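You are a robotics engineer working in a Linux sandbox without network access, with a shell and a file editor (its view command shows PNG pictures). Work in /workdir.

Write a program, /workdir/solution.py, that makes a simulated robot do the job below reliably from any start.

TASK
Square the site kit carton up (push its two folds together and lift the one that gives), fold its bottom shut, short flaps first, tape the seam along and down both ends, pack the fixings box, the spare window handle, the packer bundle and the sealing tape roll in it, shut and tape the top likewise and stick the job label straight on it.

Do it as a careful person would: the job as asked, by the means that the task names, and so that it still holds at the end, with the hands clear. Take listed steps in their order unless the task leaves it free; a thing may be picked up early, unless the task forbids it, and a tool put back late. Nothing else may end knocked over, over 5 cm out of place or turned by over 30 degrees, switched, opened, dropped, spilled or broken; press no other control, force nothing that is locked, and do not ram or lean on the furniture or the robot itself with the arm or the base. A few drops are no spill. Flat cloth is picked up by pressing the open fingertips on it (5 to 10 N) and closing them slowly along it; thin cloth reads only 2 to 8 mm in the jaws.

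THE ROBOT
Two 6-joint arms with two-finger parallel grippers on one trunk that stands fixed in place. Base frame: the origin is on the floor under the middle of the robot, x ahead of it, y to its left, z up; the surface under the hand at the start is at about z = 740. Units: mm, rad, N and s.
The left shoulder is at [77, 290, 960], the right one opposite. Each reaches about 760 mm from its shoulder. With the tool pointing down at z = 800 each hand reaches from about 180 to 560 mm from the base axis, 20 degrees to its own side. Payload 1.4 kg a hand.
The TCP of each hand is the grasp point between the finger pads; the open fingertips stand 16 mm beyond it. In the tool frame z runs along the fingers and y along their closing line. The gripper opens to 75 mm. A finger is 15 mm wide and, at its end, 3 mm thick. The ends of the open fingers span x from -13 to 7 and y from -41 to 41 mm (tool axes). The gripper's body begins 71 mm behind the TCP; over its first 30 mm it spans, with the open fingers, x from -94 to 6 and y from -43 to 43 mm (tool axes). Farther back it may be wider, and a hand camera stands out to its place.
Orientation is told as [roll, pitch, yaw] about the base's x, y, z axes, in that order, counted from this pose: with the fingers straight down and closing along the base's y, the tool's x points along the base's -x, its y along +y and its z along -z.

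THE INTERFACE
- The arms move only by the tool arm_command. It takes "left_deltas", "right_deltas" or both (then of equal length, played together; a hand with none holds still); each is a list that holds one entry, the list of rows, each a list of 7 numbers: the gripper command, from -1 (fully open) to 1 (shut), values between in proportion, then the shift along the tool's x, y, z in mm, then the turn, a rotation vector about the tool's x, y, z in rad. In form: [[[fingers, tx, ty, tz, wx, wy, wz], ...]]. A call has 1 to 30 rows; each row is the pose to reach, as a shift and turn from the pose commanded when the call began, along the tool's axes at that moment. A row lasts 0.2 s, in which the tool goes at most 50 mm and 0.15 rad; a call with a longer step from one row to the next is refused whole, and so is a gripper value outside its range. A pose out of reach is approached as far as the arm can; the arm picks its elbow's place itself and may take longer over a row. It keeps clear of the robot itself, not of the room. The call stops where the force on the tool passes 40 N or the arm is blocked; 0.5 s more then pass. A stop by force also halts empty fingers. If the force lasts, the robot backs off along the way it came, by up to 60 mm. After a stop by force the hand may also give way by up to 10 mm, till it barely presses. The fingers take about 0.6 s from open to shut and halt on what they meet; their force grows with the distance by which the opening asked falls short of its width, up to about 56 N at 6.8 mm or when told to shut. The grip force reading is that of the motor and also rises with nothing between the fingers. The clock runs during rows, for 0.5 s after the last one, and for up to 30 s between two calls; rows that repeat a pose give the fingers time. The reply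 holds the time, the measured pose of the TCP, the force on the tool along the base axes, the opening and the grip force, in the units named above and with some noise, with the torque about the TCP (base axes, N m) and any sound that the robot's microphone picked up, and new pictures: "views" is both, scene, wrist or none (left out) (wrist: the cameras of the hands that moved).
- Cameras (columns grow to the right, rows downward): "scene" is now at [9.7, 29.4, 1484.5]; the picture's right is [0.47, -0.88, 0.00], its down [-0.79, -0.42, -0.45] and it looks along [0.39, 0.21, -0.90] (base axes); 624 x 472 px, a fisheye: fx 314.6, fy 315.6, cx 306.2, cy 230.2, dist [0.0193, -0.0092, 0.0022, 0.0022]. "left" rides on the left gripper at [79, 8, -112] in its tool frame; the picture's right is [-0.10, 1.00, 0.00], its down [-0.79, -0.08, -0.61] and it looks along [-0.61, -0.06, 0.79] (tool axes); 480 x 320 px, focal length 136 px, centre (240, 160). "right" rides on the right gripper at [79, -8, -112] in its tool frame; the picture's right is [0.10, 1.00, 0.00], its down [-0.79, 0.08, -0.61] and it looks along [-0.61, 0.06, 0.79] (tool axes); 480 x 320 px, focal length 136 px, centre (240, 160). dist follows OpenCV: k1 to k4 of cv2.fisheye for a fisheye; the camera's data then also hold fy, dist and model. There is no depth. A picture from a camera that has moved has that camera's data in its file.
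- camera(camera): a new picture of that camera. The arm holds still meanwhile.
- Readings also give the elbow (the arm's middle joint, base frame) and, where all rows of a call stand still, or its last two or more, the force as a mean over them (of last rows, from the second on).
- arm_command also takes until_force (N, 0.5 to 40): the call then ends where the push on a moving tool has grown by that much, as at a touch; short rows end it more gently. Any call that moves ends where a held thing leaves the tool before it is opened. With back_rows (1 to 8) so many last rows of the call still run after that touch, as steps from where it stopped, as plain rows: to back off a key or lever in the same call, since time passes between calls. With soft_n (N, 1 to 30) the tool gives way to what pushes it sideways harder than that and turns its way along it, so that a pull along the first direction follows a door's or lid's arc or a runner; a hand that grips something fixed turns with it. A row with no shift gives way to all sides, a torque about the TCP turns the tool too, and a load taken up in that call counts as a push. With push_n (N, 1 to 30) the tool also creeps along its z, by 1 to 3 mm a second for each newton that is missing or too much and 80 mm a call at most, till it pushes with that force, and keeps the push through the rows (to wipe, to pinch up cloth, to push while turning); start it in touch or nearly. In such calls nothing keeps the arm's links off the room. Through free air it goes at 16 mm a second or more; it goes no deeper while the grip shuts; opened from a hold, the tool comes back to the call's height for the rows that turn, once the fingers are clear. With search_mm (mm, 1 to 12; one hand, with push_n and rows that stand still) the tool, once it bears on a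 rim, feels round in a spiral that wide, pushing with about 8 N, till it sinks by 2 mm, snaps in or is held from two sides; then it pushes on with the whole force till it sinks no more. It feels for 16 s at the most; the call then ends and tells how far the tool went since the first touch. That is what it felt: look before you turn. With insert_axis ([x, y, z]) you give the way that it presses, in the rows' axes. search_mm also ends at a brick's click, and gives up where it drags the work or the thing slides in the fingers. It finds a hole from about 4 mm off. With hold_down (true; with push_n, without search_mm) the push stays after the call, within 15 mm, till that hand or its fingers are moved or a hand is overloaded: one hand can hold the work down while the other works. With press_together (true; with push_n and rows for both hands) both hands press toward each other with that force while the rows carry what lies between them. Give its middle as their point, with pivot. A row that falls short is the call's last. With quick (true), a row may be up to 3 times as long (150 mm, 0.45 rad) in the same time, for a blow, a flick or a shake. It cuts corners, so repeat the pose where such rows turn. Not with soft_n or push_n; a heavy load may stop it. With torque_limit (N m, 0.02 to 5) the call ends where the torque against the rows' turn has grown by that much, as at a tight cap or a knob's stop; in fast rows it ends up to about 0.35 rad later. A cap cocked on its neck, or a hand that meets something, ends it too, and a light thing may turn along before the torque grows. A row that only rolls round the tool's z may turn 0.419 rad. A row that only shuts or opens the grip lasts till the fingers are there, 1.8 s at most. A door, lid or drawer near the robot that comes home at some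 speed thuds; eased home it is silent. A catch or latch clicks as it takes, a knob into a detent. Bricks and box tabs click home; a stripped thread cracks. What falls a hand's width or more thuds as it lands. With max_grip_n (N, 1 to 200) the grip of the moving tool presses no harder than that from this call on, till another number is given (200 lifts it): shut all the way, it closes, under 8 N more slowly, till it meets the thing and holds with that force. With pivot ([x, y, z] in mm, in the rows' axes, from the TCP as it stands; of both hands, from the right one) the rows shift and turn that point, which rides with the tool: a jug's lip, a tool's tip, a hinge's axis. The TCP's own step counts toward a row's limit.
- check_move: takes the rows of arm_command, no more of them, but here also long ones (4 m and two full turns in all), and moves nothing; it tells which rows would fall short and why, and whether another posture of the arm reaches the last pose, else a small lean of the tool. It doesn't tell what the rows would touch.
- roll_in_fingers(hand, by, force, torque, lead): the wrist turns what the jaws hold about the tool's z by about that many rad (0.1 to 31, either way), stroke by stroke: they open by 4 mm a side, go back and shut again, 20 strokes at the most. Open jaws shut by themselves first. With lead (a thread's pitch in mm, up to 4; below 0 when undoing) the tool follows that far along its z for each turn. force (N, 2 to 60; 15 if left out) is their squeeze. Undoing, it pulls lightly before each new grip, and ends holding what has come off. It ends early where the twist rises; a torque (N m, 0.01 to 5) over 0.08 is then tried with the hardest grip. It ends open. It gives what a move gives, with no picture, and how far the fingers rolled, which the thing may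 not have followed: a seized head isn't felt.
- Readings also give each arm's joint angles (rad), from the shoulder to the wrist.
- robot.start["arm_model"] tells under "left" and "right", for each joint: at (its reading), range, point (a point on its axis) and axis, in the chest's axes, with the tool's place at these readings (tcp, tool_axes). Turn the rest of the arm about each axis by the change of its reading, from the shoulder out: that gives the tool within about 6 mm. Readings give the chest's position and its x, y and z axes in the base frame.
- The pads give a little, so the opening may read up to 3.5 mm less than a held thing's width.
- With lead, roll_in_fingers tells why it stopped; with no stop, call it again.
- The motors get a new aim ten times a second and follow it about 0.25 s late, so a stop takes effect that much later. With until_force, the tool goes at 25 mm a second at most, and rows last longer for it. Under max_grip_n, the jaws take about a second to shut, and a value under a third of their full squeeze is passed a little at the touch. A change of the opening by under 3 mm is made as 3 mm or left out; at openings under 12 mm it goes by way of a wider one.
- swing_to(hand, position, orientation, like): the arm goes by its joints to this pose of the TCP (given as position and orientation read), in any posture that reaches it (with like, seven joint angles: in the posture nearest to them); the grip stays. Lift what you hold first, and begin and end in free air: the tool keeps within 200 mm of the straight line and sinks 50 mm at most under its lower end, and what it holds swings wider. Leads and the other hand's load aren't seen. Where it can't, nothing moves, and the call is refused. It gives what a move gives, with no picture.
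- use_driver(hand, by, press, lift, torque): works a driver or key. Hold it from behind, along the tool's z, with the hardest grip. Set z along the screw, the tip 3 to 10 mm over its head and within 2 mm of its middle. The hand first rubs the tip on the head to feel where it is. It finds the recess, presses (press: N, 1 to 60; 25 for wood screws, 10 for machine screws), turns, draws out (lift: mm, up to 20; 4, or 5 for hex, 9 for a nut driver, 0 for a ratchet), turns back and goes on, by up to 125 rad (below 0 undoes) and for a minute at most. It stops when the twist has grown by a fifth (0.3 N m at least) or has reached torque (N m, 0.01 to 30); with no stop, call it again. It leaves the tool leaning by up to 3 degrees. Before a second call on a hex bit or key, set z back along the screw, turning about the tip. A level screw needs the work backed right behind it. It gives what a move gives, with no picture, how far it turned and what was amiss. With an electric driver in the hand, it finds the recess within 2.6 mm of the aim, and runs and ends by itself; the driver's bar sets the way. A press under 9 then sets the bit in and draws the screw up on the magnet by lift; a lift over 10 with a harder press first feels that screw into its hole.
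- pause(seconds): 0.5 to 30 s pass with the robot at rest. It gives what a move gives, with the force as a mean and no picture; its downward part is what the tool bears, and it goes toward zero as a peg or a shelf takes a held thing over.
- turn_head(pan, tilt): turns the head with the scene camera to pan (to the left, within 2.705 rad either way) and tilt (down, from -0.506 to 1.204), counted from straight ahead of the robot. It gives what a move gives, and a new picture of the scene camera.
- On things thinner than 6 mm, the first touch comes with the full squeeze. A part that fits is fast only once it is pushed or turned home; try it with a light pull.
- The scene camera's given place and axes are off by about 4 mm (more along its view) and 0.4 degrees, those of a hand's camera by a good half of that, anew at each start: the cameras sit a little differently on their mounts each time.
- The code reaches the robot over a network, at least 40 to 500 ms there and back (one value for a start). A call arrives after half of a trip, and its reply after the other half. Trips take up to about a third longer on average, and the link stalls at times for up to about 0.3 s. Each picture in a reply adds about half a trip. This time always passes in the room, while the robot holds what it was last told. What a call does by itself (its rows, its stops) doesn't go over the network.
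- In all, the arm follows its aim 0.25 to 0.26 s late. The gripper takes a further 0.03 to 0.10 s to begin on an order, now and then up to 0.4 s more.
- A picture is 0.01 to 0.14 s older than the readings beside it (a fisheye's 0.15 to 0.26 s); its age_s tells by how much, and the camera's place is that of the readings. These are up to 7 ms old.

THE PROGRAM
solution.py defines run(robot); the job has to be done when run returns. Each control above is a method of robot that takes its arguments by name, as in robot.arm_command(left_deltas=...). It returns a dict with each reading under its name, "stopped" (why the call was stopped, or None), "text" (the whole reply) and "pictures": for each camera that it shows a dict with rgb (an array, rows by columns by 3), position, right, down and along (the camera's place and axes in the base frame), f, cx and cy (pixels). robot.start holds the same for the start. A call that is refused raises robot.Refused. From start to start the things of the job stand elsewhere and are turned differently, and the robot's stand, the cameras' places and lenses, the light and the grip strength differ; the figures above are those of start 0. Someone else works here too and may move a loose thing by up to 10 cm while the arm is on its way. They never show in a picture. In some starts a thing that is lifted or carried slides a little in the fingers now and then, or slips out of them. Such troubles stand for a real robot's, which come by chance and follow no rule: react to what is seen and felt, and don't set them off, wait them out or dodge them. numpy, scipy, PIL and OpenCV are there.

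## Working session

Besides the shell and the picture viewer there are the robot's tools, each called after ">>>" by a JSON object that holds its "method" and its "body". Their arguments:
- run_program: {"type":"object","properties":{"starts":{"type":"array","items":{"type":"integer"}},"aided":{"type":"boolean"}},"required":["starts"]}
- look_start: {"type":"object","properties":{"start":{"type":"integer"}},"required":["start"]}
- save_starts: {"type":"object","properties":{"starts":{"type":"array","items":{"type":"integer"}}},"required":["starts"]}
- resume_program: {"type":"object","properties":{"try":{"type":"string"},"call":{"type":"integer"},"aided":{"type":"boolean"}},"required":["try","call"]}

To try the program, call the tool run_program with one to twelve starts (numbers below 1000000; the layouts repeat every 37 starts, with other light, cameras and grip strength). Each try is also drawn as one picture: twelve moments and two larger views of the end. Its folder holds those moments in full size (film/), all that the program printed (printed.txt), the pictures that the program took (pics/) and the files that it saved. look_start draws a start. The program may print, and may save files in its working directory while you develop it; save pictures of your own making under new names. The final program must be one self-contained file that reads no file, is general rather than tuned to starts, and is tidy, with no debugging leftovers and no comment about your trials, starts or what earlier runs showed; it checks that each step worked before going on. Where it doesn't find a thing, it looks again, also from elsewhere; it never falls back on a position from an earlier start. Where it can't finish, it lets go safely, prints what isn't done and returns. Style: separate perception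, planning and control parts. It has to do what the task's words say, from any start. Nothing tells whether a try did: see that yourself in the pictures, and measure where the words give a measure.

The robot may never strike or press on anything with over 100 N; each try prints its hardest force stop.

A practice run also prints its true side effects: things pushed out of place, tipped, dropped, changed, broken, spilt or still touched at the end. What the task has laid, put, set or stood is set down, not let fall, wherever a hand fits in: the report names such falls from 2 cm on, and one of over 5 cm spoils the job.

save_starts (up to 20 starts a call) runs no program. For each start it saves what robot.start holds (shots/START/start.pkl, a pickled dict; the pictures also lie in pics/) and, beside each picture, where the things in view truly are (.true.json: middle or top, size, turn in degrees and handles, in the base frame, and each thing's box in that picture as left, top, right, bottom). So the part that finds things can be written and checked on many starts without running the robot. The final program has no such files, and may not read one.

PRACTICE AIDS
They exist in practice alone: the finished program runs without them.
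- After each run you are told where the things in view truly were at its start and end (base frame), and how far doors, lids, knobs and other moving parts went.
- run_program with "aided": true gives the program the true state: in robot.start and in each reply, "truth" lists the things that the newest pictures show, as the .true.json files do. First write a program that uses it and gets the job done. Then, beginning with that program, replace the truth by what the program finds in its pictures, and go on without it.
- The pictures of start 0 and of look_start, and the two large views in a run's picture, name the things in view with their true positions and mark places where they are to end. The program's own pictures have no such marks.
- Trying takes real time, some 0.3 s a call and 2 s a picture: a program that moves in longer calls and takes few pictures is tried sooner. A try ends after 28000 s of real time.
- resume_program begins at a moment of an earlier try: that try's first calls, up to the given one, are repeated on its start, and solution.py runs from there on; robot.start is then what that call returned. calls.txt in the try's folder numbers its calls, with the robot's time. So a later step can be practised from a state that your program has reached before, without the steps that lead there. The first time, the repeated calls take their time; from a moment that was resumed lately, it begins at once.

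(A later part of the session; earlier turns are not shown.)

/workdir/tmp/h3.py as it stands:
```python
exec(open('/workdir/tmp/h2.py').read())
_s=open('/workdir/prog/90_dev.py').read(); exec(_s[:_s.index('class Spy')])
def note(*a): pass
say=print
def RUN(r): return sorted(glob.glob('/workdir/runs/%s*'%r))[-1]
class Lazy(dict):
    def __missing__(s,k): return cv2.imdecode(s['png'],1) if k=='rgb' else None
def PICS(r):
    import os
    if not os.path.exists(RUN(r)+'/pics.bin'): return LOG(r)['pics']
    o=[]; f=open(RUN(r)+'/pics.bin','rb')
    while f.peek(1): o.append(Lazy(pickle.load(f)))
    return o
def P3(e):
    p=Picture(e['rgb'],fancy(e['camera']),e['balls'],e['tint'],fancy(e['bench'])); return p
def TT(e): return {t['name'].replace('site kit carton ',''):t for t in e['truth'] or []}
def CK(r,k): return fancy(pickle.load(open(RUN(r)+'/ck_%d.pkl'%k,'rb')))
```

>>> {"method": "resume_program", "body": {"try": "098_start612", "call": 353}}

```text
start 612: the program ran to its end; ended at 893 s after 19 calls; force stops 0; side effects: site gun is still touched; picture: runs/099_start612/film.png
truly, at the start (base frame, mm): site kit carton middle [430.0, -151.0, 742.0], turned -91.0 degrees; fixings box middle [305.0, 65.0, 756.0], turned 4.0 degrees; site kit carton inside top [388.0, -150.0, 818.0], turned -91.0 degrees; spare window handle middle [461.0, 121.0, 749.0], turned -78.0 degrees; packer bundle middle [321.0, 136.0, 752.0], turned -8.0 degrees; sealing tape roll middle [362.0, 244.0, 750.0], turned -85.0 degrees; job label middle [560.0, 130.0, 815.0], turned -90.0 degrees; site kit carton front bottom flap middle [344.0, -149.0, 742.0], turned to 0.0 degrees (shut 90.0, open 0.0); site kit carton left bottom flap middle [348.0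, -114.0, 748.0], turned to 0.0 degrees (shut 90.0, open 0.0); site kit carton back bottom flap middle [342.0, -299.0, 751.0], turned to 0.0 degrees (shut 90.0, open 0.0); site kit carton left wall middle [431.0, -115.0, 748.0], turned to 2.0 degrees (shut 90.0, open 0.0); site kit carton back wall middle [428.0, -300.0, 751.0], turned to 178.0 degrees (shut 90.0, open 0.0); site kit carton left top flap middle [513.0, -116.0, 748.0], turned to 0.0 degrees (shut 90.0, open 0.0); site kit carton front top flap middle [516.0, -152.0, 742.0], turned to 0.0 degrees (shut 90.0, open 0.0); site kit carton back top flap middle [515.0, -301.0, 751.0], turned to 0.0 degrees (shut 90.0, open 0.0); red tape gun middle [419.0, -536.0, 769.0], turned 10.0 degrees
truly, at the end (base frame, mm): site kit carton middle [288.0, -74.0, 864.0], turned -21.0 degrees; fixings box middle [374.0, 408.0, 756.0], turned 11.0 degrees; site kit carton inside top [316.0, -2.0, 906.0], turned -21.0 degrees; spare window handle middle [295.0, 337.0, 749.0], turned 4.0 degrees; packer bundle middle [493.0, 400.0, 752.0], turned 6.0 degrees; sealing tape roll middle [362.0, 244.0, 750.0], turned -85.0 degrees; job label middle [560.0, 130.0, 815.0], turned -90.0 degrees; red tape gun middle [438.0, -403.0, 814.0], turned -139.0 degrees; site kit carton right top flap middle [422.0, -43.0, 782.0], turned to 0.0 degrees (shut 90.0, open 0.0); leaflet middle [796.0, -203.0, 873.0], turned -93.0 degrees; site kit carton right bottom flap middle [387.0, -29.0, 907.0], turned to 91.7 degrees (shut 90.0, open 0.0); site kit carton front top flap middle [288.0, -74.0, 778.0], turned to -0.1 degrees (shut 90.0, open 0.0); site kit carton front bottom flap middle [298.0, -47.0, 937.0], turned to 48.4 degrees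 (shut 90.0, open 0.0); site kit carton back bottom flap middle [337.0, 41.0, 937.0], turned to 49.4 degrees (shut 90.0, open 0.0); site kit carton back wall middle [347.0, 68.0, 864.0], turned to 91.6 degrees (shut 90.0, open 0.0); site kit carton left bottom flap middle [248.0, 22.0, 909.0], turned to 88.1 degrees (shut 90.0, open 0.0)
truly, parts that move: site kit carton front bottom flap turns from 90 (shut) to 0 (open) degrees: 0 at the start, 0 to 83.9 on the way, 48.4 at the end; site kit carton left bottom flap turns from 90 (shut) to 0 (open) degrees: 0 at the start, 0 to 145.5 on the way, 88.1 at the end; site kit carton back bottom flap turns from 90 (shut) to 0 (open) degrees: 0 at the start, -7.2 to 85.7 on the way, 49.4 at the end; site kit carton left wall turns from 90 (shut) to 0 (open) degrees: 2 at the start, 2 to 135 on the way, 88.3 at the end; site kit carton back wall turns from 90 (shut) to 0 (open) degrees: 178 at the start, 45 to 178 on the way, 91.6 at the end; site kit carton left top flap turns from 90 (shut) to 0 (open) degrees: 0 at the start, 0 to 0.4 on the way, 0.4 at the end; site kit carton front top flap turns from 90 (shut) to 0 (open) degrees: 0 at the start, -0.7 to 4.4 on the way, -0.1 at the end; site kit carton back top flap turns from 90 (shut) to 0 (open) degrees: 0 at the start, 0 to 3.3 on the way, 1.4 at the end
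target Spot(x=np.float64(472.0), y=np.float64(-460.0), yaw=-150.0) Pose(p=array([-72. ,  16.5,  25.3]), R=array([[ 1. , -0. , -0.3],
       [-0. , -1. ,  0. ],
       [-0.3,  0. , -1. ]]))
#372 ended after 7 exp
```

```bash
cd /workdir; ls runs | tail -30; wc -l prog/*; cat tmp/exp_q.py; grep -v find runs/099_start612/notes.txt | tail -40
```

```text
092_start552
093_start559
093_start563
093_start570
093_start572
093_start576
093_start579
093_start580
093_start583
093_start585
093_start586
093_start587
093_start590
094_start30
095_start30
096_start563
097_start563
098_start592
098_start594
098_start596
098_start598
098_start602
098_start605
098_start608
098_start610
098_start612
098_start615
098_start618
098_start622
099_start612
    41 prog/00_head.py
   163 prog/10_geometry.py
   175 prog/20_arm.py
   186 prog/30_things.py
   434 prog/40_camera.py
   375 prog/45_moves.py
   701 prog/50_plan.py
   278 prog/60_control.py
   374 prog/65_skills.py
   543 prog/70_job.py
    65 prog/90_dev.py
    33 prog/95_exp.py
  3368 total
def dev_steps(job):
    def exp():
        restore(job); A=job.arms; S=job.skills; h='right'
        way=job.plan.gun_righted().option; gun=job.things.pop(GUN.name)
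        print('target',spot_of(way.target),way.grasp)
        A.load[h]=Load(5.3,balance_point(PLATE_UP,way.grasp),carried(gun,way.grasp))
        job.eyes.head()
        pose=compose(way.target,way.grasp); A.travel(h,above(pose,45),job.boxes()); job.eyes.head()
        S.lower(h,pose,45); job.eyes.head(); job.eyes.wrist(h)
        S.let_go(h,18); job.eyes.head(); job.eyes.wrist(h)
        A.move(10.0,right=[Aim(above(pose,45))]); job.eyes.head(); job.eyes.wrist(h)
        A.wait(2); job.eyes.head()
    return [('prep',job.prepare)]*7+[('exp',exp)]
TRIES=0
#372 == 7 exp cpu 2.29 clock 893.00
#372 ended after 7 exp
```

```bash
cd /workdir; cat prog/70_job.py
```

```text
# --------------------------------------------------------------------------------------
# The job
# --------------------------------------------------------------------------------------

Held = namedtuple("Held", "thing grasp")  # the thing as it lay before it was picked up


class Workshop:
    """Keeps track of the things, and handles them: it looks, plans, moves and checks."""

    def __init__(self, robot):
        self.arms = Arms(robot)
        self.eyes = Eyes(robot, self.arms)
        self.skills = Skills(self.arms)
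        self.bench = None
        self.things = {}  # what lies or stands on the bench, by name
        self.held = {}  # by hand
        self.maybe = []  # what else the carton may have become
        self.lost = []  # things that have slipped or been moved, and are yet to be found
        self.doubted = None  # what last seemed moved; if a clear view finds it unmoved, that counts
        self.homes = {}  # where each thing was first picked up, by name
        self.shunned = []  # spots of the carton at which the present step has kept going wrong
        self.packed = []

    @property
    def plan(self):
        return Planner(self.bench, self.things, self.shunned)

    def others(self, *names):
        return [thing for name, thing in self.things.items() if name not in names]

    def boxes(self):
        """What the arms keep clear of on their ways."""
        boxes, carton = boxes_of(self.others()) + bench_top(), self.things["carton"]
        if carton.kind is UPRIGHT and any(held.thing.kind in CONTENTS for held in self.held.values()):
            boxes += [box._replace(centre=box.centre + HEADROOM * UP) for box in carton.boxes()]
        return boxes

    def seek(self, expected, picture, anywhere=False):
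        """Finds a thing: as it should be, near there, in other shapes, anywhere on the bench, and
        with the head turned. The farther it has to go, the less it asks of the fit."""
        def tries():
            if not anywhere:
                yield 0.78, find(picture, expected, others, 0)
                yield 0.76, find(picture, shapes, others, 130, small)
            for pan, enough in ((None, 0.62), (0.3, 0.5), (-0.6, 0.5)):
                yield enough, find(self.eyes.head(pan) if pan else picture, middle, others, 660, True)

        kind, best = expected[0].kind, Choice(0.0, None)
        small = kind in CONTENTS + GUN_POSES
        shapes = expected if anywhere else expected + reshaped(expected[-1])
        others = self.others(kind.name)
        middle = [thing.moved(thing.spot._replace(x=self.bench.spot.x - 80, y=self.bench.spot.y))
                  for thing in shapes]
        for enough, found in tries():
            best = found if found.merit > best.merit + 0.05 else best
            if best.merit >= enough - 0.15 * small:
                break
        if best.option is None:
            raise Unseen(kind.name)
        return best.option

    def survey(self):
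        for hand in SIDE:
            self.arms.swing(hand, resting(hand))
        self.bench = self.eyes.find_bench()
        picture = self.eyes.head()
        back = Thing(LEAFLET, self.bench.spot._replace(x=self.bench.spot.x + BENCH_DEPTH / 3))
        self.things[LEAFLET.name] = search(picture, back, [], 250, LEAFLET.yaws)[0]
        for kind in (LYING, GUN, FEEDER, *CONTENTS):
            unplaced = Thing(kind, self.bench.spot, (2.0,) if kind is LYING else ())
            self.things[kind.name] = self.seek([unplaced], picture, anywhere=True)
        if slots_favour(picture, self.things["carton"]) < 0:
            self.things["carton"] = turned_round(self.things["carton"])

    def calibrate(self):
        for hand in SIDE:
            sightings = []
            for pose in viewpoints(hand):
                self.arms.travel(hand, pose, self.boxes())
                sightings.append(self.eyes.sighting(hand))
            self.arms.rest(self.boxes())
            calibration, fit = fit_hand(hand, sightings, [self.bench, *self.others()])
            note('cal',hand,fit.support,fit.points,fit.values[:6]*1000,fit.values[6:9])
            expect(fit.support > 0.4, f"the {hand} hand's pictures do not agree with the head's")
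            self.arms.calibration[hand] = calibration

    def look(self, name="carton"):
        """Finds one thing for sure and the others as far as they show, with the arms out of sight."""
        self.arms.rest(self.boxes())
        picture = self.eyes.head()
        expected = [self.things["carton"], *self.maybe]
        carton = self.seek(expected, picture)
        if carton.kind is LYING and (is_flat(carton) or is_square(carton)) and all(
                abs(wrap(carton.spot.yaw - thing.spot.yaw)) > 90 for thing in expected):
            carton = turned_round(carton)
        self.things["carton"], self.maybe = carton, []
        for thing in self.lost[:]:
            with contextlib.suppress(Unseen):
                self.find_again(thing, picture)
                self.lost.remove(thing)
        if any(thing.kind.name == name for thing in self.lost):
            raise Unseen(name)
        for thing in self.others("carton", LEAFLET.name):
            others = self.others(thing.kind.name)
            found, fit = refine([picture], thing, others)
            if thing.kind.name == name:
                found = self.seek([thing], picture)
            elif fit.points < 30 or fit.support < 0.6:
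                found = fit.points >= 30 and find(picture, [thing], others, 130, True).option
            self.things[thing.kind.name] = found or thing
        note('look',[(n[:4],np.array(t.spot).round().tolist()) for n,t in self.things.items()])
        return self.things.get(name)

    def find_again(self, thing, picture):
        """A thing that was lost over the open carton and doesn't lie beside it is in it."""
        carton = self.things["carton"]
        if carton.kind is UPRIGHT and thing.kind in CONTENTS and gap_on_bench(*(
                each.boxes()[0] for each in (carton, thing))) < 0:
            beside = find(picture, [thing], self.others(thing.kind.name), 220, True)
            if beside.merit < 0.65:
                self.packed.append(thing.kind)
                return
        self.things[thing.kind.name] = self.seek([thing], picture)

    def confirm(self, thing, hand=None):
        """Checks that a thing has not been moved while the hands came. With a hand's camera,
        it gives the thing as that hand has to meet it."""
        others = self.others(thing.kind.name)
        if hand:
            found, fit = refine([self.eyes.wrist(hand)], thing, others)
            note('confirm',thing.kind.name,hand,np.array(found.spot)-thing.spot,fit.support,fit.points)
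            if fits(fit) and apart(found.spot, thing.spot) < 18:
                return found
        cleared = self.doubted and self.doubted.kind is thing.kind and near(self.doubted.spot, thing.spot, 3, 2)
        if not cleared and (has_moved(self.eyes.head(), thing, others)
                            or hand and fit.support < 0.3 and fit.points > 30):
            self.doubted = thing
            if thing.kind.name != "carton":
                self.lost.append(thing)
            raise Trouble(f"the {thing.kind.name} has been moved")
        return thing

    def track(self, carton, leeway=0.0):
        """Where the carton is that the hands hold shut, if it is seen to have slid by over a leeway."""
        picture, shut = self.eyes.head(), [carton._replace(angles=SHUT)]
        found = first_good((find(picture, shut, self.others("carton"), radius) for radius in (0, 50)), 0.7)
        if found.merit > 0.7 and not near(found.option.spot, carton.spot, leeway, leeway / 3):
            note('slid',np.array(found.option.spot)-carton.spot)
            self.things["carton"] = carton = carton.moved(found.option.spot)
        return carton

    def approach(self, aims, opening=0.0):
        self.arms.fingers(**dict.fromkeys(aims, opening))
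        for hand, aim in aims.items():
            self.arms.travel(hand, aim.pose, self.boxes())

    def take(self, hand, thing, grasp):
        self.approach({hand: Aim(above(compose(thing.frame, grasp), HOVER))}, jaws_for(thing.kind, grasp))
        seen = self.confirm(thing, hand)
        self.homes.setdefault(thing.kind.name, thing.spot)
        self.skills.grip(hand, seen, grasp)
        return seen

    def pick(self, hand, thing, grasp):
        self.held[hand] = Held(self.take(hand, thing, grasp), grasp)
        del self.things[thing.kind.name]
        self.skills.lift(hand, HOVER)
        expect(self.skills.holds(hand), f"the {thing.kind.name} has slipped")

    def put(self, hand, target):
        thing, grasp = self.held[hand]
        pose = compose(target, grasp)
        self.arms.travel(hand, above(pose, 45), self.boxes())
        self.skills.set_down(hand, pose, 45)
        self.things[thing.kind.name] = thing.moved(spot_of(target))
        del self.held[hand]

    def move_thing(self, way):
        """Carries out a drag or a transfer."""
        name = way.thing.kind.name
        if isinstance(way, Drag):
            self.approach({press.hand: pressing_on(press, way.thing.spot, 40) for press in way.presses})
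            self.confirm(way.thing)
            self.things[name] = way.thing.moved(way.spot)
            self.maybe = [way.thing] if name == "carton" else []
            self.skills.drag(way)
        elif is_slid(way.thing.kind, way.grasp):
            gun = self.take(way.hand, way.thing, way.grasp)
            self.things[name] = gun.moved(spot_of(way.target))
            self.skills.slide(way.hand, gun, way.grasp, spot_of(way.target))
        else:
            self.pick(way.hand, way.thing, way.grasp)
            self.put(way.hand, way.target)

    def shift(self, choice):
        hold, landed = choice.option_or("no hold is found for the carton")
        note('shift',choice.merit,np.array(landed.spot),hold[-2:])
        carton = self.things["carton"]
        if isinstance(hold, FlapHold):
            self.approach({"left": by_the_flap(hold, 0, 55)}, 44.0)
        else:
            self.approach({hand: beside(hand, hold) for hand in SIDE})
        self.confirm(carton)
        self.things["carton"], self.maybe = landed, [carton]
        if isinstance(hold, FlapHold):
            self.skills.move_by_the_flap(hold)
        else:
            self.skills.shift(hold)

    def bring(self, spot_for):
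        """Carries the standing carton until it is where a planner's method wants it.
        After a near miss it aims off by as much."""
        aimed = None
        for _ in range(5):
            carton = self.look()
            spot = spot_for(self.plan, carton)
            if spot == carton.spot:
                return carton
            if aimed and near(carton.spot, aimed, 20, 7) and near(carton.spot, spot, 20, 7):
                spot = Spot(*np.add(spot, aimed) - carton.spot)
            self.shift(self.plan.carry(carton, spot))
            aimed = self.things["carton"].spot
        raise Trouble("the carton does not get to its place")

    def withdraw(self):
        """Stops pushing, puts back what the hands hold, and takes them clear of wherever the carton may be."""
        self.arms.relax()
        if self.held:
            self.arms.wait(2.5)  # jaws that have lost a thing take a while to shut
        boxes = boxes_of(self.others() + self.maybe)
        for hand in list(self.held):
            if not self.skills.holds(hand):
                thing, grasp = self.held.pop(hand)
                self.arms.load[hand] = NOTHING
                self.lost.append(thing.moved(spot_of(compose(self.arms.pose(hand), seen_from(grasp, BASE)))))
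        for hand in SIDE:
            if hand not in self.held and 1 < self.arms.opening(hand) and self.arms.asked[hand] == 0:
                self.skills.let_go(hand, 20)
            if gap_to_boxes(self.arms.balls(hand), boxes) < 12:
                self.arms.back_off(hand)
        for hand in sorted(SIDE, key=self.held.__contains__):
            if hand in self.held:
                self.put(hand, self.held[hand].thing.frame)
            self.arms.rest(self.boxes() + boxes_of(self.maybe), [hand])


class Job(Workshop):
    """The steps of the job. Each starts from what it sees, so that it can be tried again."""

    def __init__(self, robot):
        super().__init__(robot)
        self.pinch = None  # how the label is held

    def prepare(self):
        self.survey()
        self.calibrate()

    def make_room(self):
        for _ in range(10):
            self.look()
            way = self.plan.clearing()
            if way is None:
                return
            self.move_thing(way)

    def square(self):
        for _ in range(10):
            lying = self.look()
            spot = self.plan.squaring_spot(lying) if lying.kind is LYING else lying.spot
            if spot != lying.spot:
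                self.move_thing(self.plan.drag(lying, spot).option_or("the carton can't be dragged"))
            elif is_square(lying):
                return lying
            else:
                self.approach({hand: before_fold(hand, lying) for hand in SIDE})
                self.confirm(lying)
                self.things["carton"], self.maybe = lying._replace(angles=(90.0,)), [lying]
                self.skills.open_up(lying)
        raise Trouble("the carton does not stay square")

    def turn_bottom_up(self):
        for _ in range(4):
            carton = self.square()
            if carton.kind is UPSIDE_DOWN:
                return
            self.shift(self.plan.stand_up(carton))
        raise Trouble("the carton does not stand up")

    def turn_upright(self):
        for _ in range(7):
            carton = self.look()
            if carton.kind is UPRIGHT:
                return
            self.shift(self.plan.tip_upright(carton) if carton.kind is ON_END else self.plan.tip_on_end(carton))
        raise Trouble("the carton does not turn over")

    def fold_short_flaps(self):
        carton = self.bring(Planner.folding_spot)
        self.approach({hand: on_short_flap(hand, carton, 0, gap=22) for hand in SIDE})
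        carton = self.confirm(carton)
        self.maybe = [carton._replace(angles=(85.0, 85.0, *carton.angles[2:]))]
        angles = np.linspace(0, OVERBEND[carton.kind], 13)
        expect(self.skills.bend_flaps(on_short_flap, carton, angles, 30), "the short flaps do not go down")
        self.things["carton"] = self.maybe.pop()

    def crease(self, carton, side):
        def start():
            return carton.angles[2 if side > 0 else 3]

        crease = self.plan.crease(carton, side).option_or("a long flap is out of reach")
        self.approach({crease.hand: creasing(crease, carton, start(), 55)}, 44.0)
        carton = self.confirm(carton)
        rests = (CREASE_REST, carton.angles[3]) if side > 0 else (carton.angles[2], CREASE_REST)
        self.things["carton"] = carton._replace(angles=(*carton.angles[:2], *rests))
        self.skills.crease(crease, carton, start())

    def fold_long_flaps(self):
        if min(self.look().angles[:2]) < 70:
            self.fold_short_flaps()
        carton = self.bring(Planner.taping_spot)
        for side in uncreased(carton):
            self.crease(carton, side)
            carton = self.look()
        start = min(carton.angles[2:])
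        self.approach({hand: on_long_flap(hand, carton, start, gap=25) for hand in SIDE})
        carton = self.confirm(carton)
        if not self.skills.bend_flaps(on_long_flap, carton, np.linspace(start, 90, 7), 10):
            self.things["carton"] = carton._replace(angles=(60.0, 60.0, *carton.angles[2:]))
            raise Trouble("the long flaps do not go down")
        self.things["carton"] = carton._replace(angles=(88.0, 88.0, LONG_FLAP_REST, LONG_FLAP_REST))

    def move_gun(self, planned):
        """Makes a planned move with the gun, else takes the carton away from it, else drags it nearer."""
        gun, carton = self.things.get(GUN.name), self.things["carton"]
        way = gun and planned(self.plan).option
        away = functools.partial(Planner.spot_off, hidden=gun.spot if gun else stepped(carton.spot, 0, 200))
        if way or away(self.plan, carton) == carton.spot:
            self.move_thing(way or self.plan.gun_nearer().option_or("the tape gun is out of reach"))
        else:
            self.bring(away)

    def flat_gun(self):
        """Finds the gun, and gets it back onto its plate if it has tumbled."""
        for _ in range(7):
            try:
                if self.look(GUN.name).kind is GUN:
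                    return self.things[GUN.name]
            except Unseen:
                if GUN.name in self.things:
                    self.lost.append(self.things.pop(GUN.name))
            self.move_gun(Planner.gun_righted)
        raise Trouble("the tape gun is not seen to lie flat")

    def lay_gun_to_hand(self):
        for enough in (0.8, 0.5, 0.5, 0.5, 0.2, 0.2):
            gun = self.flat_gun()
            if self.plan.to_hand(gun) > enough:
                return
            self.move_gun(Planner.gun_to_hand)
        raise Trouble("the tape gun can't be laid to hand")

    def taped(self):
        carton = self.look()
        seam, end = tape_share(self.eyes.head(), carton)
        note('taped',seam,end,np.array(carton.angles))
        return min(carton.angles) > 75 and seam > 0.8 and end > 0.5

    def tape(self):
        if not self.taped():
            self.run_the_gun_over()
            self.withdraw()
            expect(self.taped(), "the tape does not lie along the seam and down the end")

    def run_the_gun_over(self):
        if min(self.things["carton"].angles) < 38:
            self.fold_long_flaps()
        self.lay_gun_to_hand()
        carton = self.bring(Planner.taping_spot)
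        self.pick("right", self.things[GUN.name], TAPING_GRASP)
        self.approach({"left": astride_seam(carton, 70)}, WIDE_OPEN)
        carton = self.confirm(carton)
        expect(self.skills.hold_shut(carton, astride_seam) < 20, "the flaps do not stay down")
        carton = self.track(carton)
        taping = Taping(self.arms, carton)
        taping.find_carton(self.boxes())
        taping.up_the_far_end()
        taping.over_the_far_edge()
        self.skills.follow({"left": [astride_seam(carton, 0), astride_seam(carton, 35)]})
        self.arms.fingers(left=0.0)
        self.skills.follow({"left": [beside_seam(carton, 45)]}, 12)
        self.skills.hold_shut(carton, beside_seam)
        taping.carton = carton = self.track(carton, 8)
        taping.down_the_near_end(taping.along_the_seam())
        self.things["carton"], self.maybe = carton._replace(angles=SHUT), [carton]
        expect(taping.cut(), "the tape is not cut")
        self.skills.follow({"left": [beside_seam(carton), beside_seam(carton, 50)]})
        self.arms.rest(self.boxes(), ["left"])

    def get_at(self, kind):
        """Slides the carton aside to move a thing that it may hide or crowd, and back again."""
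        self.bring(Planner.spot_aside)
        thing = self.look(kind.name)
        self.move_thing(self.plan.storing(thing).option_or(f"the {kind.name} is out of reach"))
        self.bring(Planner.packing_spot)

    def put_in(self, way):
        carton, kind, height = self.things["carton"], way.thing.kind, OVER_FLAPS - way.target.p[2]
        self.pick(way.hand, way.thing, way.grasp)
        self.arms.travel(way.hand, lofted(way.hand, above(compose(way.target, way.grasp), height)), self.boxes())
        frame, berth = self.confirm(carton).frame, seen_from(carton.frame, way.target)
        self.skills.set_down(way.hand, compose(compose(frame, berth), way.grasp), height,
                             BERTHS[kind].aside * frame.R[:, 1])
        del self.held[way.hand]
        self.packed.append(kind)

    def pack(self, kind):
        if not self.packed:
            self.bring(Planner.packing_spot)
        for _ in range(4):
            way = None
            with contextlib.suppress(Unseen):
                way = self.look(kind.name) and self.plan.packing(kind)
            if kind in self.packed:
                return
            if way is None:
                self.get_at(kind)
            elif way.target.p[2] == TABLE:
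                self.move_thing(way)
            else:
                return self.put_in(way)
        raise Trouble(f"the {kind.name} can't be brought into reach")

    def put_gun_back(self):
        home = self.homes[GUN.name]
        for leeway in (28, 34, 38, 42, 42, 42):
            if near(self.flat_gun().spot, home, leeway, 0.58 * leeway):
                return
            self.move_gun(functools.partial(Planner.gun_home, home=home))
        raise Trouble("the tape gun is not back in its place")

    def take_label(self):
        carton = self.bring(Planner.labelling_spot)
        pinch = self.plan.labelling(carton).option_or("the label is out of reach")
        feeder = self.look(FEEDER.name)
        self.approach({pinch.hand: pinching(pinch, label_frame(feeder), *LABEL_PEEL[0], back=50)}, 32.0)
        frame = label_frame(self.confirm(feeder))
        self.skills.peel_label(pinch, frame)
        self.approach({pinch.hand: pinching(pinch, compose(rim(carton), pinch.place), *LABEL_LAY[0])})
        left_behind = find_label(self.eyes.head(), frame)[1]
        note('feeder',left_behind.support,left_behind.points)
        expect(left_behind.points < 20 or left_behind.support < 0.6, "the label has stayed on its feeder")
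        self.pinch = pinch

    def lay_label(self):
        """The other hand presses the label's far part on before the fingers let its end go."""
        pinch, carton = self.pinch, self.things["carton"]
        if self.arms.asked[pinch.hand] > 0:
            return
        if self.arms.at_rest(pinch.hand):
            carton = self.look()
            self.approach({pinch.hand: pinching(pinch, compose(rim(carton), pinch.place), *LABEL_LAY[0])})
        target, other = compose(rim(self.confirm(carton)), pinch.place), OTHER[pinch.hand]
        for way in LABEL_LAY:
            self.arms.settle(pinch.hand, pinching(pinch, target, *way), 2, step=4)
        self.approach({other: on_label(other, carton, target, 35, 50)})
        self.skills.press_label(other, carton, target, 35)
        self.skills.let_label_go(pinch, target)
        self.skills.follow({other: [on_label(other, carton, target, 35, 50)]})

    def label_on(self, carton):
        target = compose(rim(carton), self.pinch.place)
        label, fit = find_label(self.eyes.head(), target)
        note('label',np.array(label.spot)-spot_of(target),fit.support,fit.points)
        expect(fits(fit), "the label is not seen on the carton")
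        return pose_of(label.spot, target.p[2])

    def press_label_on(self):
        carton, hand = self.look(), OTHER[self.pinch.hand]
        label = self.label_on(carton)
        self.approach({hand: on_label(hand, carton, label, 48, 50)})
        for x in range(48, -49, -16):
            self.skills.press_label(hand, carton, label, x)
            self.skills.follow({hand: [on_label(hand, carton, label, x, 22)]})
        carton = self.look()
        skew = wrap(spot_of(self.label_on(carton)).yaw - carton.spot.yaw, 180)
        if abs(skew) > 6:
            print(f"The label has stuck {abs(skew):.0f} degrees askew.")

    def steps(self):
        shutting = (("fold the {} short flaps", self.fold_short_flaps),
                    ("fold the {} long flaps", self.fold_long_flaps), ("tape the {}", self.tape))
        return [("find the things", self.prepare),
                ("make room", self.make_room),
                ("square the carton up", self.square),
                ("turn its bottom up", self.turn_bottom_up),
                *((what.format("bottom"), step) for what, step in shutting),
                ("turn it upright", self.turn_upright),
                *(("pack the " + kind.name, functools.partial(self.pack, kind)) for kind in CONTENTS),
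                *((what.format("top"), step) for what, step in shutting),
                ("take the label", self.take_label),
                ("lay it on the carton", self.lay_label),
                ("press it on", self.press_label_on),
                ("put the tape gun back", self.put_gun_back)]

    def attempt(self, step, patience=4):
        """Runs a step, and after a trouble takes the hands clear and runs it again, with the carton
        elsewhere if an arm is hindered twice. What has only slipped is picked up again more often."""
        def mentions(pattern):
            return sum(bool(re.search(pattern, trouble)) for trouble in troubles)

        troubles, self.shunned = [], []
        while True:
            try:
                if troubles:
                    self.withdraw()
                return step()
            except (Trouble, self.arms.robot.Refused) as trouble:
                say('TROUBLE',trouble)
                troubles.append(str(trouble))
                if len(troubles) - 0.6 * mentions("left the tool|has slipped") > patience:
                    raise Trouble(troubles[-1]) from None
                if mentions("free way|falls short|blocked|force|reach|no hold|feels nothing") > 1:
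                    self.shunned += [self.things["carton"].spot] if "carton" in self.things else []

    def leave(self):
        """Leaves an unfinished job as tidy as it can be left."""
        for step in (self.withdraw, self.put_gun_back) if GUN.name in self.homes else (self.withdraw,):
                self.attempt(step, 1)


def run(robot):
    job = Job(robot)
    steps = job.steps()
    for n, (_, step) in enumerate(steps):
        try:
            job.attempt(step)
        except Exception as trouble:
            job.leave()
            print(f"Stopped because {trouble}. Not done:", "; ".join(name for name, _ in steps[n:]))
            return
    print("The carton is packed, taped and labelled.")
```

```bash
cd /workdir; cat prog/65_skills.py | sed -n 1,200p; tail -22 runs/099_start612/calls.txt | cut -c1-220; ls runs/099_start612 runs/099_start612/pics | head -40
```

```text
class Skills:
    """The motions that touch things. Each begins with the hands at its first aims, in free air."""

    def __init__(self, arms):
        self.arms = arms

    def miss(self, paths):
        """How far the worse hand is from the end of its path."""
        return max(np.linalg.norm(self.arms.reached(hand, path[-1]) - path[-1].point)
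                   for hand, path in paths.items())

    def follow(self, paths, step=6.0, stay=0):
        self.arms.move(step, 0.06, stay, **paths)
        note('follow',{h:(self.arms.reached(h,p[-1])-p[-1].point).round().tolist() for h,p in paths.items()})
        return self.miss(paths)

    def holds(self, hand):
        return self.arms.asked[hand] == 0 and self.arms.opening(hand) > 9

    def grip(self, hand, thing, grasp):
        arms, grip, pose = self.arms, GRIPS[thing.kind], compose(thing.frame, grasp)
        for height, tries in ((50, 1), (43, 1), (36, 1), (22, 1), (10, 1), (0, 2)):
            over = arms.settle(hand, Aim(above(pose, height)), tries, tries - 1.0, step=8)[2] - pose.p[2] - height
            expect(height > 10 or over < 11, f"the fingers land on the {thing.kind.name}")
        arms.fingers(grip.force, **{hand: 0.0})
        note('grip',thing.kind.name,arms.opening(hand),arms.pose(hand).p-pose.p)
        expect(self.holds(hand) and arms.opening(hand) < grip.width + 12 + 10 * lean_of(grasp),
               f"the {thing.kind.name} is not in the jaws")
        arms.load[hand] = Load(grip.weight, balance_point(thing.kind, grasp), carried(thing, grasp))

    def lift(self, hand, height):
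        pose = self.arms.pose(hand)
        self.arms.move(6.0, stay=1, **{hand: [Aim(raised(pose, 15))]})
        self.arms.move(12.0, stay=1, **{hand: [Aim(above(pose, height))]})

    def slide(self, hand, thing, grasp, spot):
        """Moves a gripped thing along the bench, which bears half of its weight."""
        arms = self.arms
        arms.load[hand] = arms.load[hand]._replace(weight=arms.load[hand].weight / 2)
        path = [Aim(compose(pose_of(between(thing.spot, spot, share)), grasp)) for share in np.linspace(0, 1, 9)]
        self.follow({hand: path}, 8, 1)
        arms.settle(hand, path[-1], 6, 4.0, UP)
        arms.load[hand] = NOTHING
        arms.trim[hand] = np.zeros(3)
        arms.move(4.0, stay=1, **{hand: [Aim(arms.pose(hand))]})
        arms.fingers(**{hand: jaws_for(thing.kind, grasp)})
        arms.move(10.0, **{hand: [Aim(above(arms.pose(hand), HOVER))]})

    def lower(self, hand, pose, height):
        """Lowers a held thing to a pose and hands its weight over. Gives how far it stays above."""
        arms, load = self.arms, self.arms.load[hand]
        arms.settle(hand, Aim(above(pose, height)), 3)
        arms.trim[hand][2] = 0.0
        arms.settle(hand, Aim(raised(pose, 12)), 2, step=10, against=UP)
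        arms.load[hand] = load._replace(weight=0.0)
        for down in (1, 3, 6):
            over = arms.settle(hand, Aim(pose, -down * UP), 1, step=4)[2] - pose.p[2]
            if over < 3:
                break
        else:
            arms.move(4.0, stay=1, **{hand: [Aim(raised(pose, over))]})
        arms.load[hand] = load
        return over

    def set_down(self, hand, pose, height, aside=(0, 0, 0)):
        """From a height above the pose, and a step aside each time that something is in the way."""
        arms = self.arms
        for n, leeway in enumerate((14, 14, 44)):
            place = Pose(pose.p + n * np.array(aside), pose.R)
            if self.lower(hand, place, height) < leeway:
                break
            note('caught',arms.pose(hand).p-pose.p)
        else:
            arms.move(10.0, **{hand: [Aim(above(place, height)), Aim(lofted(hand, above(place, height)))]})
            raise Trouble(f"what the {hand} hand holds does not go down")
        note('set',arms.opening(hand),arms.pose(hand).p-pose.p)
        self.let_go(hand, 8 if height > HOVER else 18)
        arms.move(10.0, **{hand: [Aim(above(place, height))]})

    def let_go(self, hand, by):
        """Opens the jaws a little, and again if the thing has turned and jams between them."""
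        for _ in range(3):
            self.arms.fingers(**{hand: min(self.arms.opening(hand) + by, WIDE_OPEN)})
            if self.arms.squeeze(hand) < 2.5:
                break
        self.arms.load[hand] = NOTHING

    def drag(self, drag):
        def paths(spots, up=0.0, down=0.0):
            return {press.hand: [pressing_on(press, spot, up, down) for spot in spots] for press in drag.presses}

        start, down = drag.thing.spot, 11.0 if drag.thing.kind in (GUN, PLATE_UP) else 7.0 if is_flat(drag.thing) else 4.0
        self.follow(paths([start], 6))
        self.follow(paths([start], 0, down), stay=1)
        self.follow(paths([between(start, drag.spot, share) for share in np.linspace(0, 1, 9)], 0, down), 8)
        for _ in range(2):
            for hand, (aim,) in paths([drag.spot]).items():
                self.arms.trim[hand] += np.clip(aim.point - self.arms.reached(hand, aim), -15, 15) * (1, 1, 0)
            self.follow(paths([drag.spot], 0, down), stay=1)
        self.arms.trim = {hand: np.zeros(3) for hand in SIDE}
        self.follow(paths([drag.spot], 0, down))
        self.follow(paths([drag.spot], 40), 10)

    def push_folds_together(self, frame):
        """Gives the places, in the flat carton's frame, where the fingertips meet its folds."""
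        def tips():
            return {hand: seen_from(frame, Pose(self.arms.tip(hand), frame.R)).p for hand in SIDE}

        def at(places, out, push, down):
            return {hand: [at_fold(hand, frame, places[hand] - SIDE[hand] * out * X, push, down)] for hand in SIDE}

        self.follow(at({hand: fold + 2 * UP for hand, fold in FLAT_FOLDS.items()}, 18, 0, 3), 8)
        self.follow(at({hand: FLAT_FOLDS[hand] + tip * UP for hand, tip in tips().items()}, -10, 3, 1.5), 4)
        met = tips()
        note('folds',met)
        expect(abs(met["right"][0] - met["left"][0] - LENGTH - WIDTH - 8) < 22, "the fingertips miss the folds")
        self.follow({hand: [opening_up(hand, frame, met[hand], 0)] for hand in SIDE}, 5)
        return tips()

    def open_up(self, lying):
        """Lifts the fold that gives, and takes it past square because the card springs back.
        Till its new creases give way the carton rises like a plank, and is pushed harder."""
        def through(first, last, harder=0.0):
            self.follow(both(lambda hand, angle: opening_up(hand, frame, starts[hand], angle, harder),
                             np.linspace(first, last, 2 + int(abs(last - first) / 5))), stay=2 * (last < 70))

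        def flat():
            note('span',np.linalg.norm(self.arms.tip("right") - self.arms.tip("left")))
            return np.linalg.norm(self.arms.tip("right") - self.arms.tip("left")) > LENGTH + WIDTH - 22

        frame, angle = lying.frame, lying.angles[0]
        starts = FLAT_FOLDS
        if is_flat(lying):
            starts = self.push_folds_together(frame)
            through(0, 60)
            angle = 60
            for harder in (3, 7, 11, 15, 19):
                if not flat():
                    break
                through(68, 68, harder)
            if flat():
                through(60, 0)
                raise Trouble("the carton stays flat")
        through(angle, 100)
        through(100, 143)
        self.arms.wait(8)
        back = [opening_up("right", frame, starts["right"], angle) for angle in (130, 110, 100)]
        self.follow({"right": back[:2] + [Aim(raised(back[2].pose, 55))]}, 10)

    def reach_flap(self, hand, before, at):
        for aim in (before, at):
            self.arms.settle(hand, Aim(aim.pose), 3)

    def pinch_flap(self, hand):
        self.arms.fingers(25.0, **{hand: 0.0})
        note('pinch',self.arms.opening(hand))
        expect(1 < self.arms.opening(hand) < 15, "the flap is not in the jaws")

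    def crease(self, crease, carton, start):
        def path(angles, down):
            return {crease.hand: [creasing(crease, carton, angle, 0, down) for angle in angles]}

        self.reach_flap(crease.hand, creasing(crease, carton, start, 50), creasing(crease, carton, start))
        self.pinch_flap(crease.hand)
        self.follow(path([start], 6), 4, 1)
        self.follow(path(np.linspace(start, CREASED, 9), 6), 4, 5)
        self.follow(path(np.linspace(CREASED, CREASE_REST, 5), 4), 5)
        self.follow(path([CREASE_REST], 0), 5)
        self.arms.fingers(**{crease.hand: 40.0})
        self.follow({crease.hand: [creasing(crease, carton, CREASE_REST, 60)]}, 8)

    def move_by_the_flap(self, hold):
        """Slanted jaws would break the flap's crease, so they first lift it into line with them."""
        def path(first, last, count):
            return {"left": [by_the_flap(hold, share, 0, CARTON_WEIGHT * np.clip(min(10 * share - 2, 8 - 10 * share), 0, 1))
                             for share in np.linspace(first, last, count)]}

        arms, in_line = self.arms, 0.0
        self.reach_flap("left", by_the_flap(hold, 0, 50), by_the_flap(hold, 0))
        for lifted in range(7, hold.slant - 8, 7):
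            arms.fingers(25.0, left=10 + 0.7 * (hold.slant + 7 - lifted))
            arms.trim["left"][2] = max(arms.trim["left"][2], 6)
            in_line = np.interp(lifted, 90 - np.array(TIPPED[1]), TIPPED[0])
            arms.settle("left", by_the_flap(hold, in_line), 3, 5.0)
            note('cage',lifted,arms.opening('left'),arms.pose('left').p-by_the_flap(hold,in_line).pose.p)
        self.pinch_flap("left")
        arms.trim["left"] /= 2
        self.follow(path(in_line, 1, 21), 8, 2)
        self.arms.fingers(left=40.0)
        self.follow({"left": [by_the_flap(hold, 1, 60)]}, 8)

    def shift(self, hold):
        """Takes the carton between the fingertips and sets it down where the hold ends."""
        def spread():
            return np.linalg.norm(self.arms.tip("left") - self.arms.tip("right")) - 2 * hold.half

        self.follow(both(lambda hand, force: swinging(hand, hold, 0, force), (0, SQUEEZE)), 5, 1)
        for first, last in ((0, 0.3), (0.3, 0.7), (0.7, 1)):
            note('spread',spread())
            expect(abs(spread()) < 25, "the carton is not between the fingertips")
351 862.4 s arm_command
352 864.3 s arm_command
353 865.9 s arm_command
354 868.5 s turn_head
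355 868.6 s camera
356 875.5 s arm_command
357 875.6 s camera
358 876.7 s arm_command
359 877.6 s arm_command
360 878.6 s arm_command
361 881.0 s arm_command
362 883.8 s arm_command
363 883.9 s camera
364 884.3 s camera
365 887.4 s arm_command
366 887.5 s camera
367 887.6 s camera
368 890.1 s arm_command
369 890.2 s camera
370 890.3 s camera
371 893.0 s pause
372 893.0 s camera
runs/099_start612:
calls.txt
ck_7.pkl
film
film.png
log.pkl
notes.txt
pics
pics.bin
printed.txt
solution.py

runs/099_start612/pics:
404_scene.json
404_scene.png
405_scene.json
405_scene.png
407_scene.json
407_scene.png
413_scene.json
413_scene.png
414_right.json
414_right.png
416_scene.json
416_scene.png
417_right.json
417_right.png
419_scene.json
419_scene.png
420_right.json
420_right.png
422_scene.json
422_scene.png
```

```bash
cd /workdir; cat tmp/v.py | head -30; python3 tmp/v.py 099_start612 357,363,366,369,372,364,367,370 3 0.8
```

```text
exec(open('/workdir/tmp/h3.py').read())
# v.py RUN sel [cols scale crop]
r=sys.argv[1]; P=PICS(r); sel=eval('P[%s]'%sys.argv[2]) if ':' in sys.argv[2] else [e for e in P if str(e['n']) in sys.argv[2].split(',')]
cols=int(sys.argv[3]) if len(sys.argv)>3 else 4; S=float(sys.argv[4]) if len(sys.argv)>4 else 1.2
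x0,y0,x1,y1=map(int,(sys.argv[5] if len(sys.argv)>5 else '170,90,450,330').split(','))
ims=[]
for e in sel:
    T=TT(e); c=T.get('site kit carton')
    print(e['n'],e['cam'][0],c and (c['centre'],c['yaw'],c.get('tilt')),' '.join('%s=%s'%(''.join(w[0] for w in k.split()),t['now']) for k,t in T.items() if 'now' in t))
    im=e['rgb'][y0:y1,x0:x1] if e['cam']=='scene' else cv2.resize(e['rgb'],(x1-x0,(x1-x0)*2//3),interpolation=cv2.INTER_AREA)
    ims.append(text(cv2.resize(np.ascontiguousarray(im),None,fx=S,fy=S,interpolation=cv2.INTER_CUBIC),str(e['n'])))
save(ims,cols)
357 s None 
363 s None 
364 r None 
366 s None 
367 r None 
369 s None 
370 r None 
372 s None 
```

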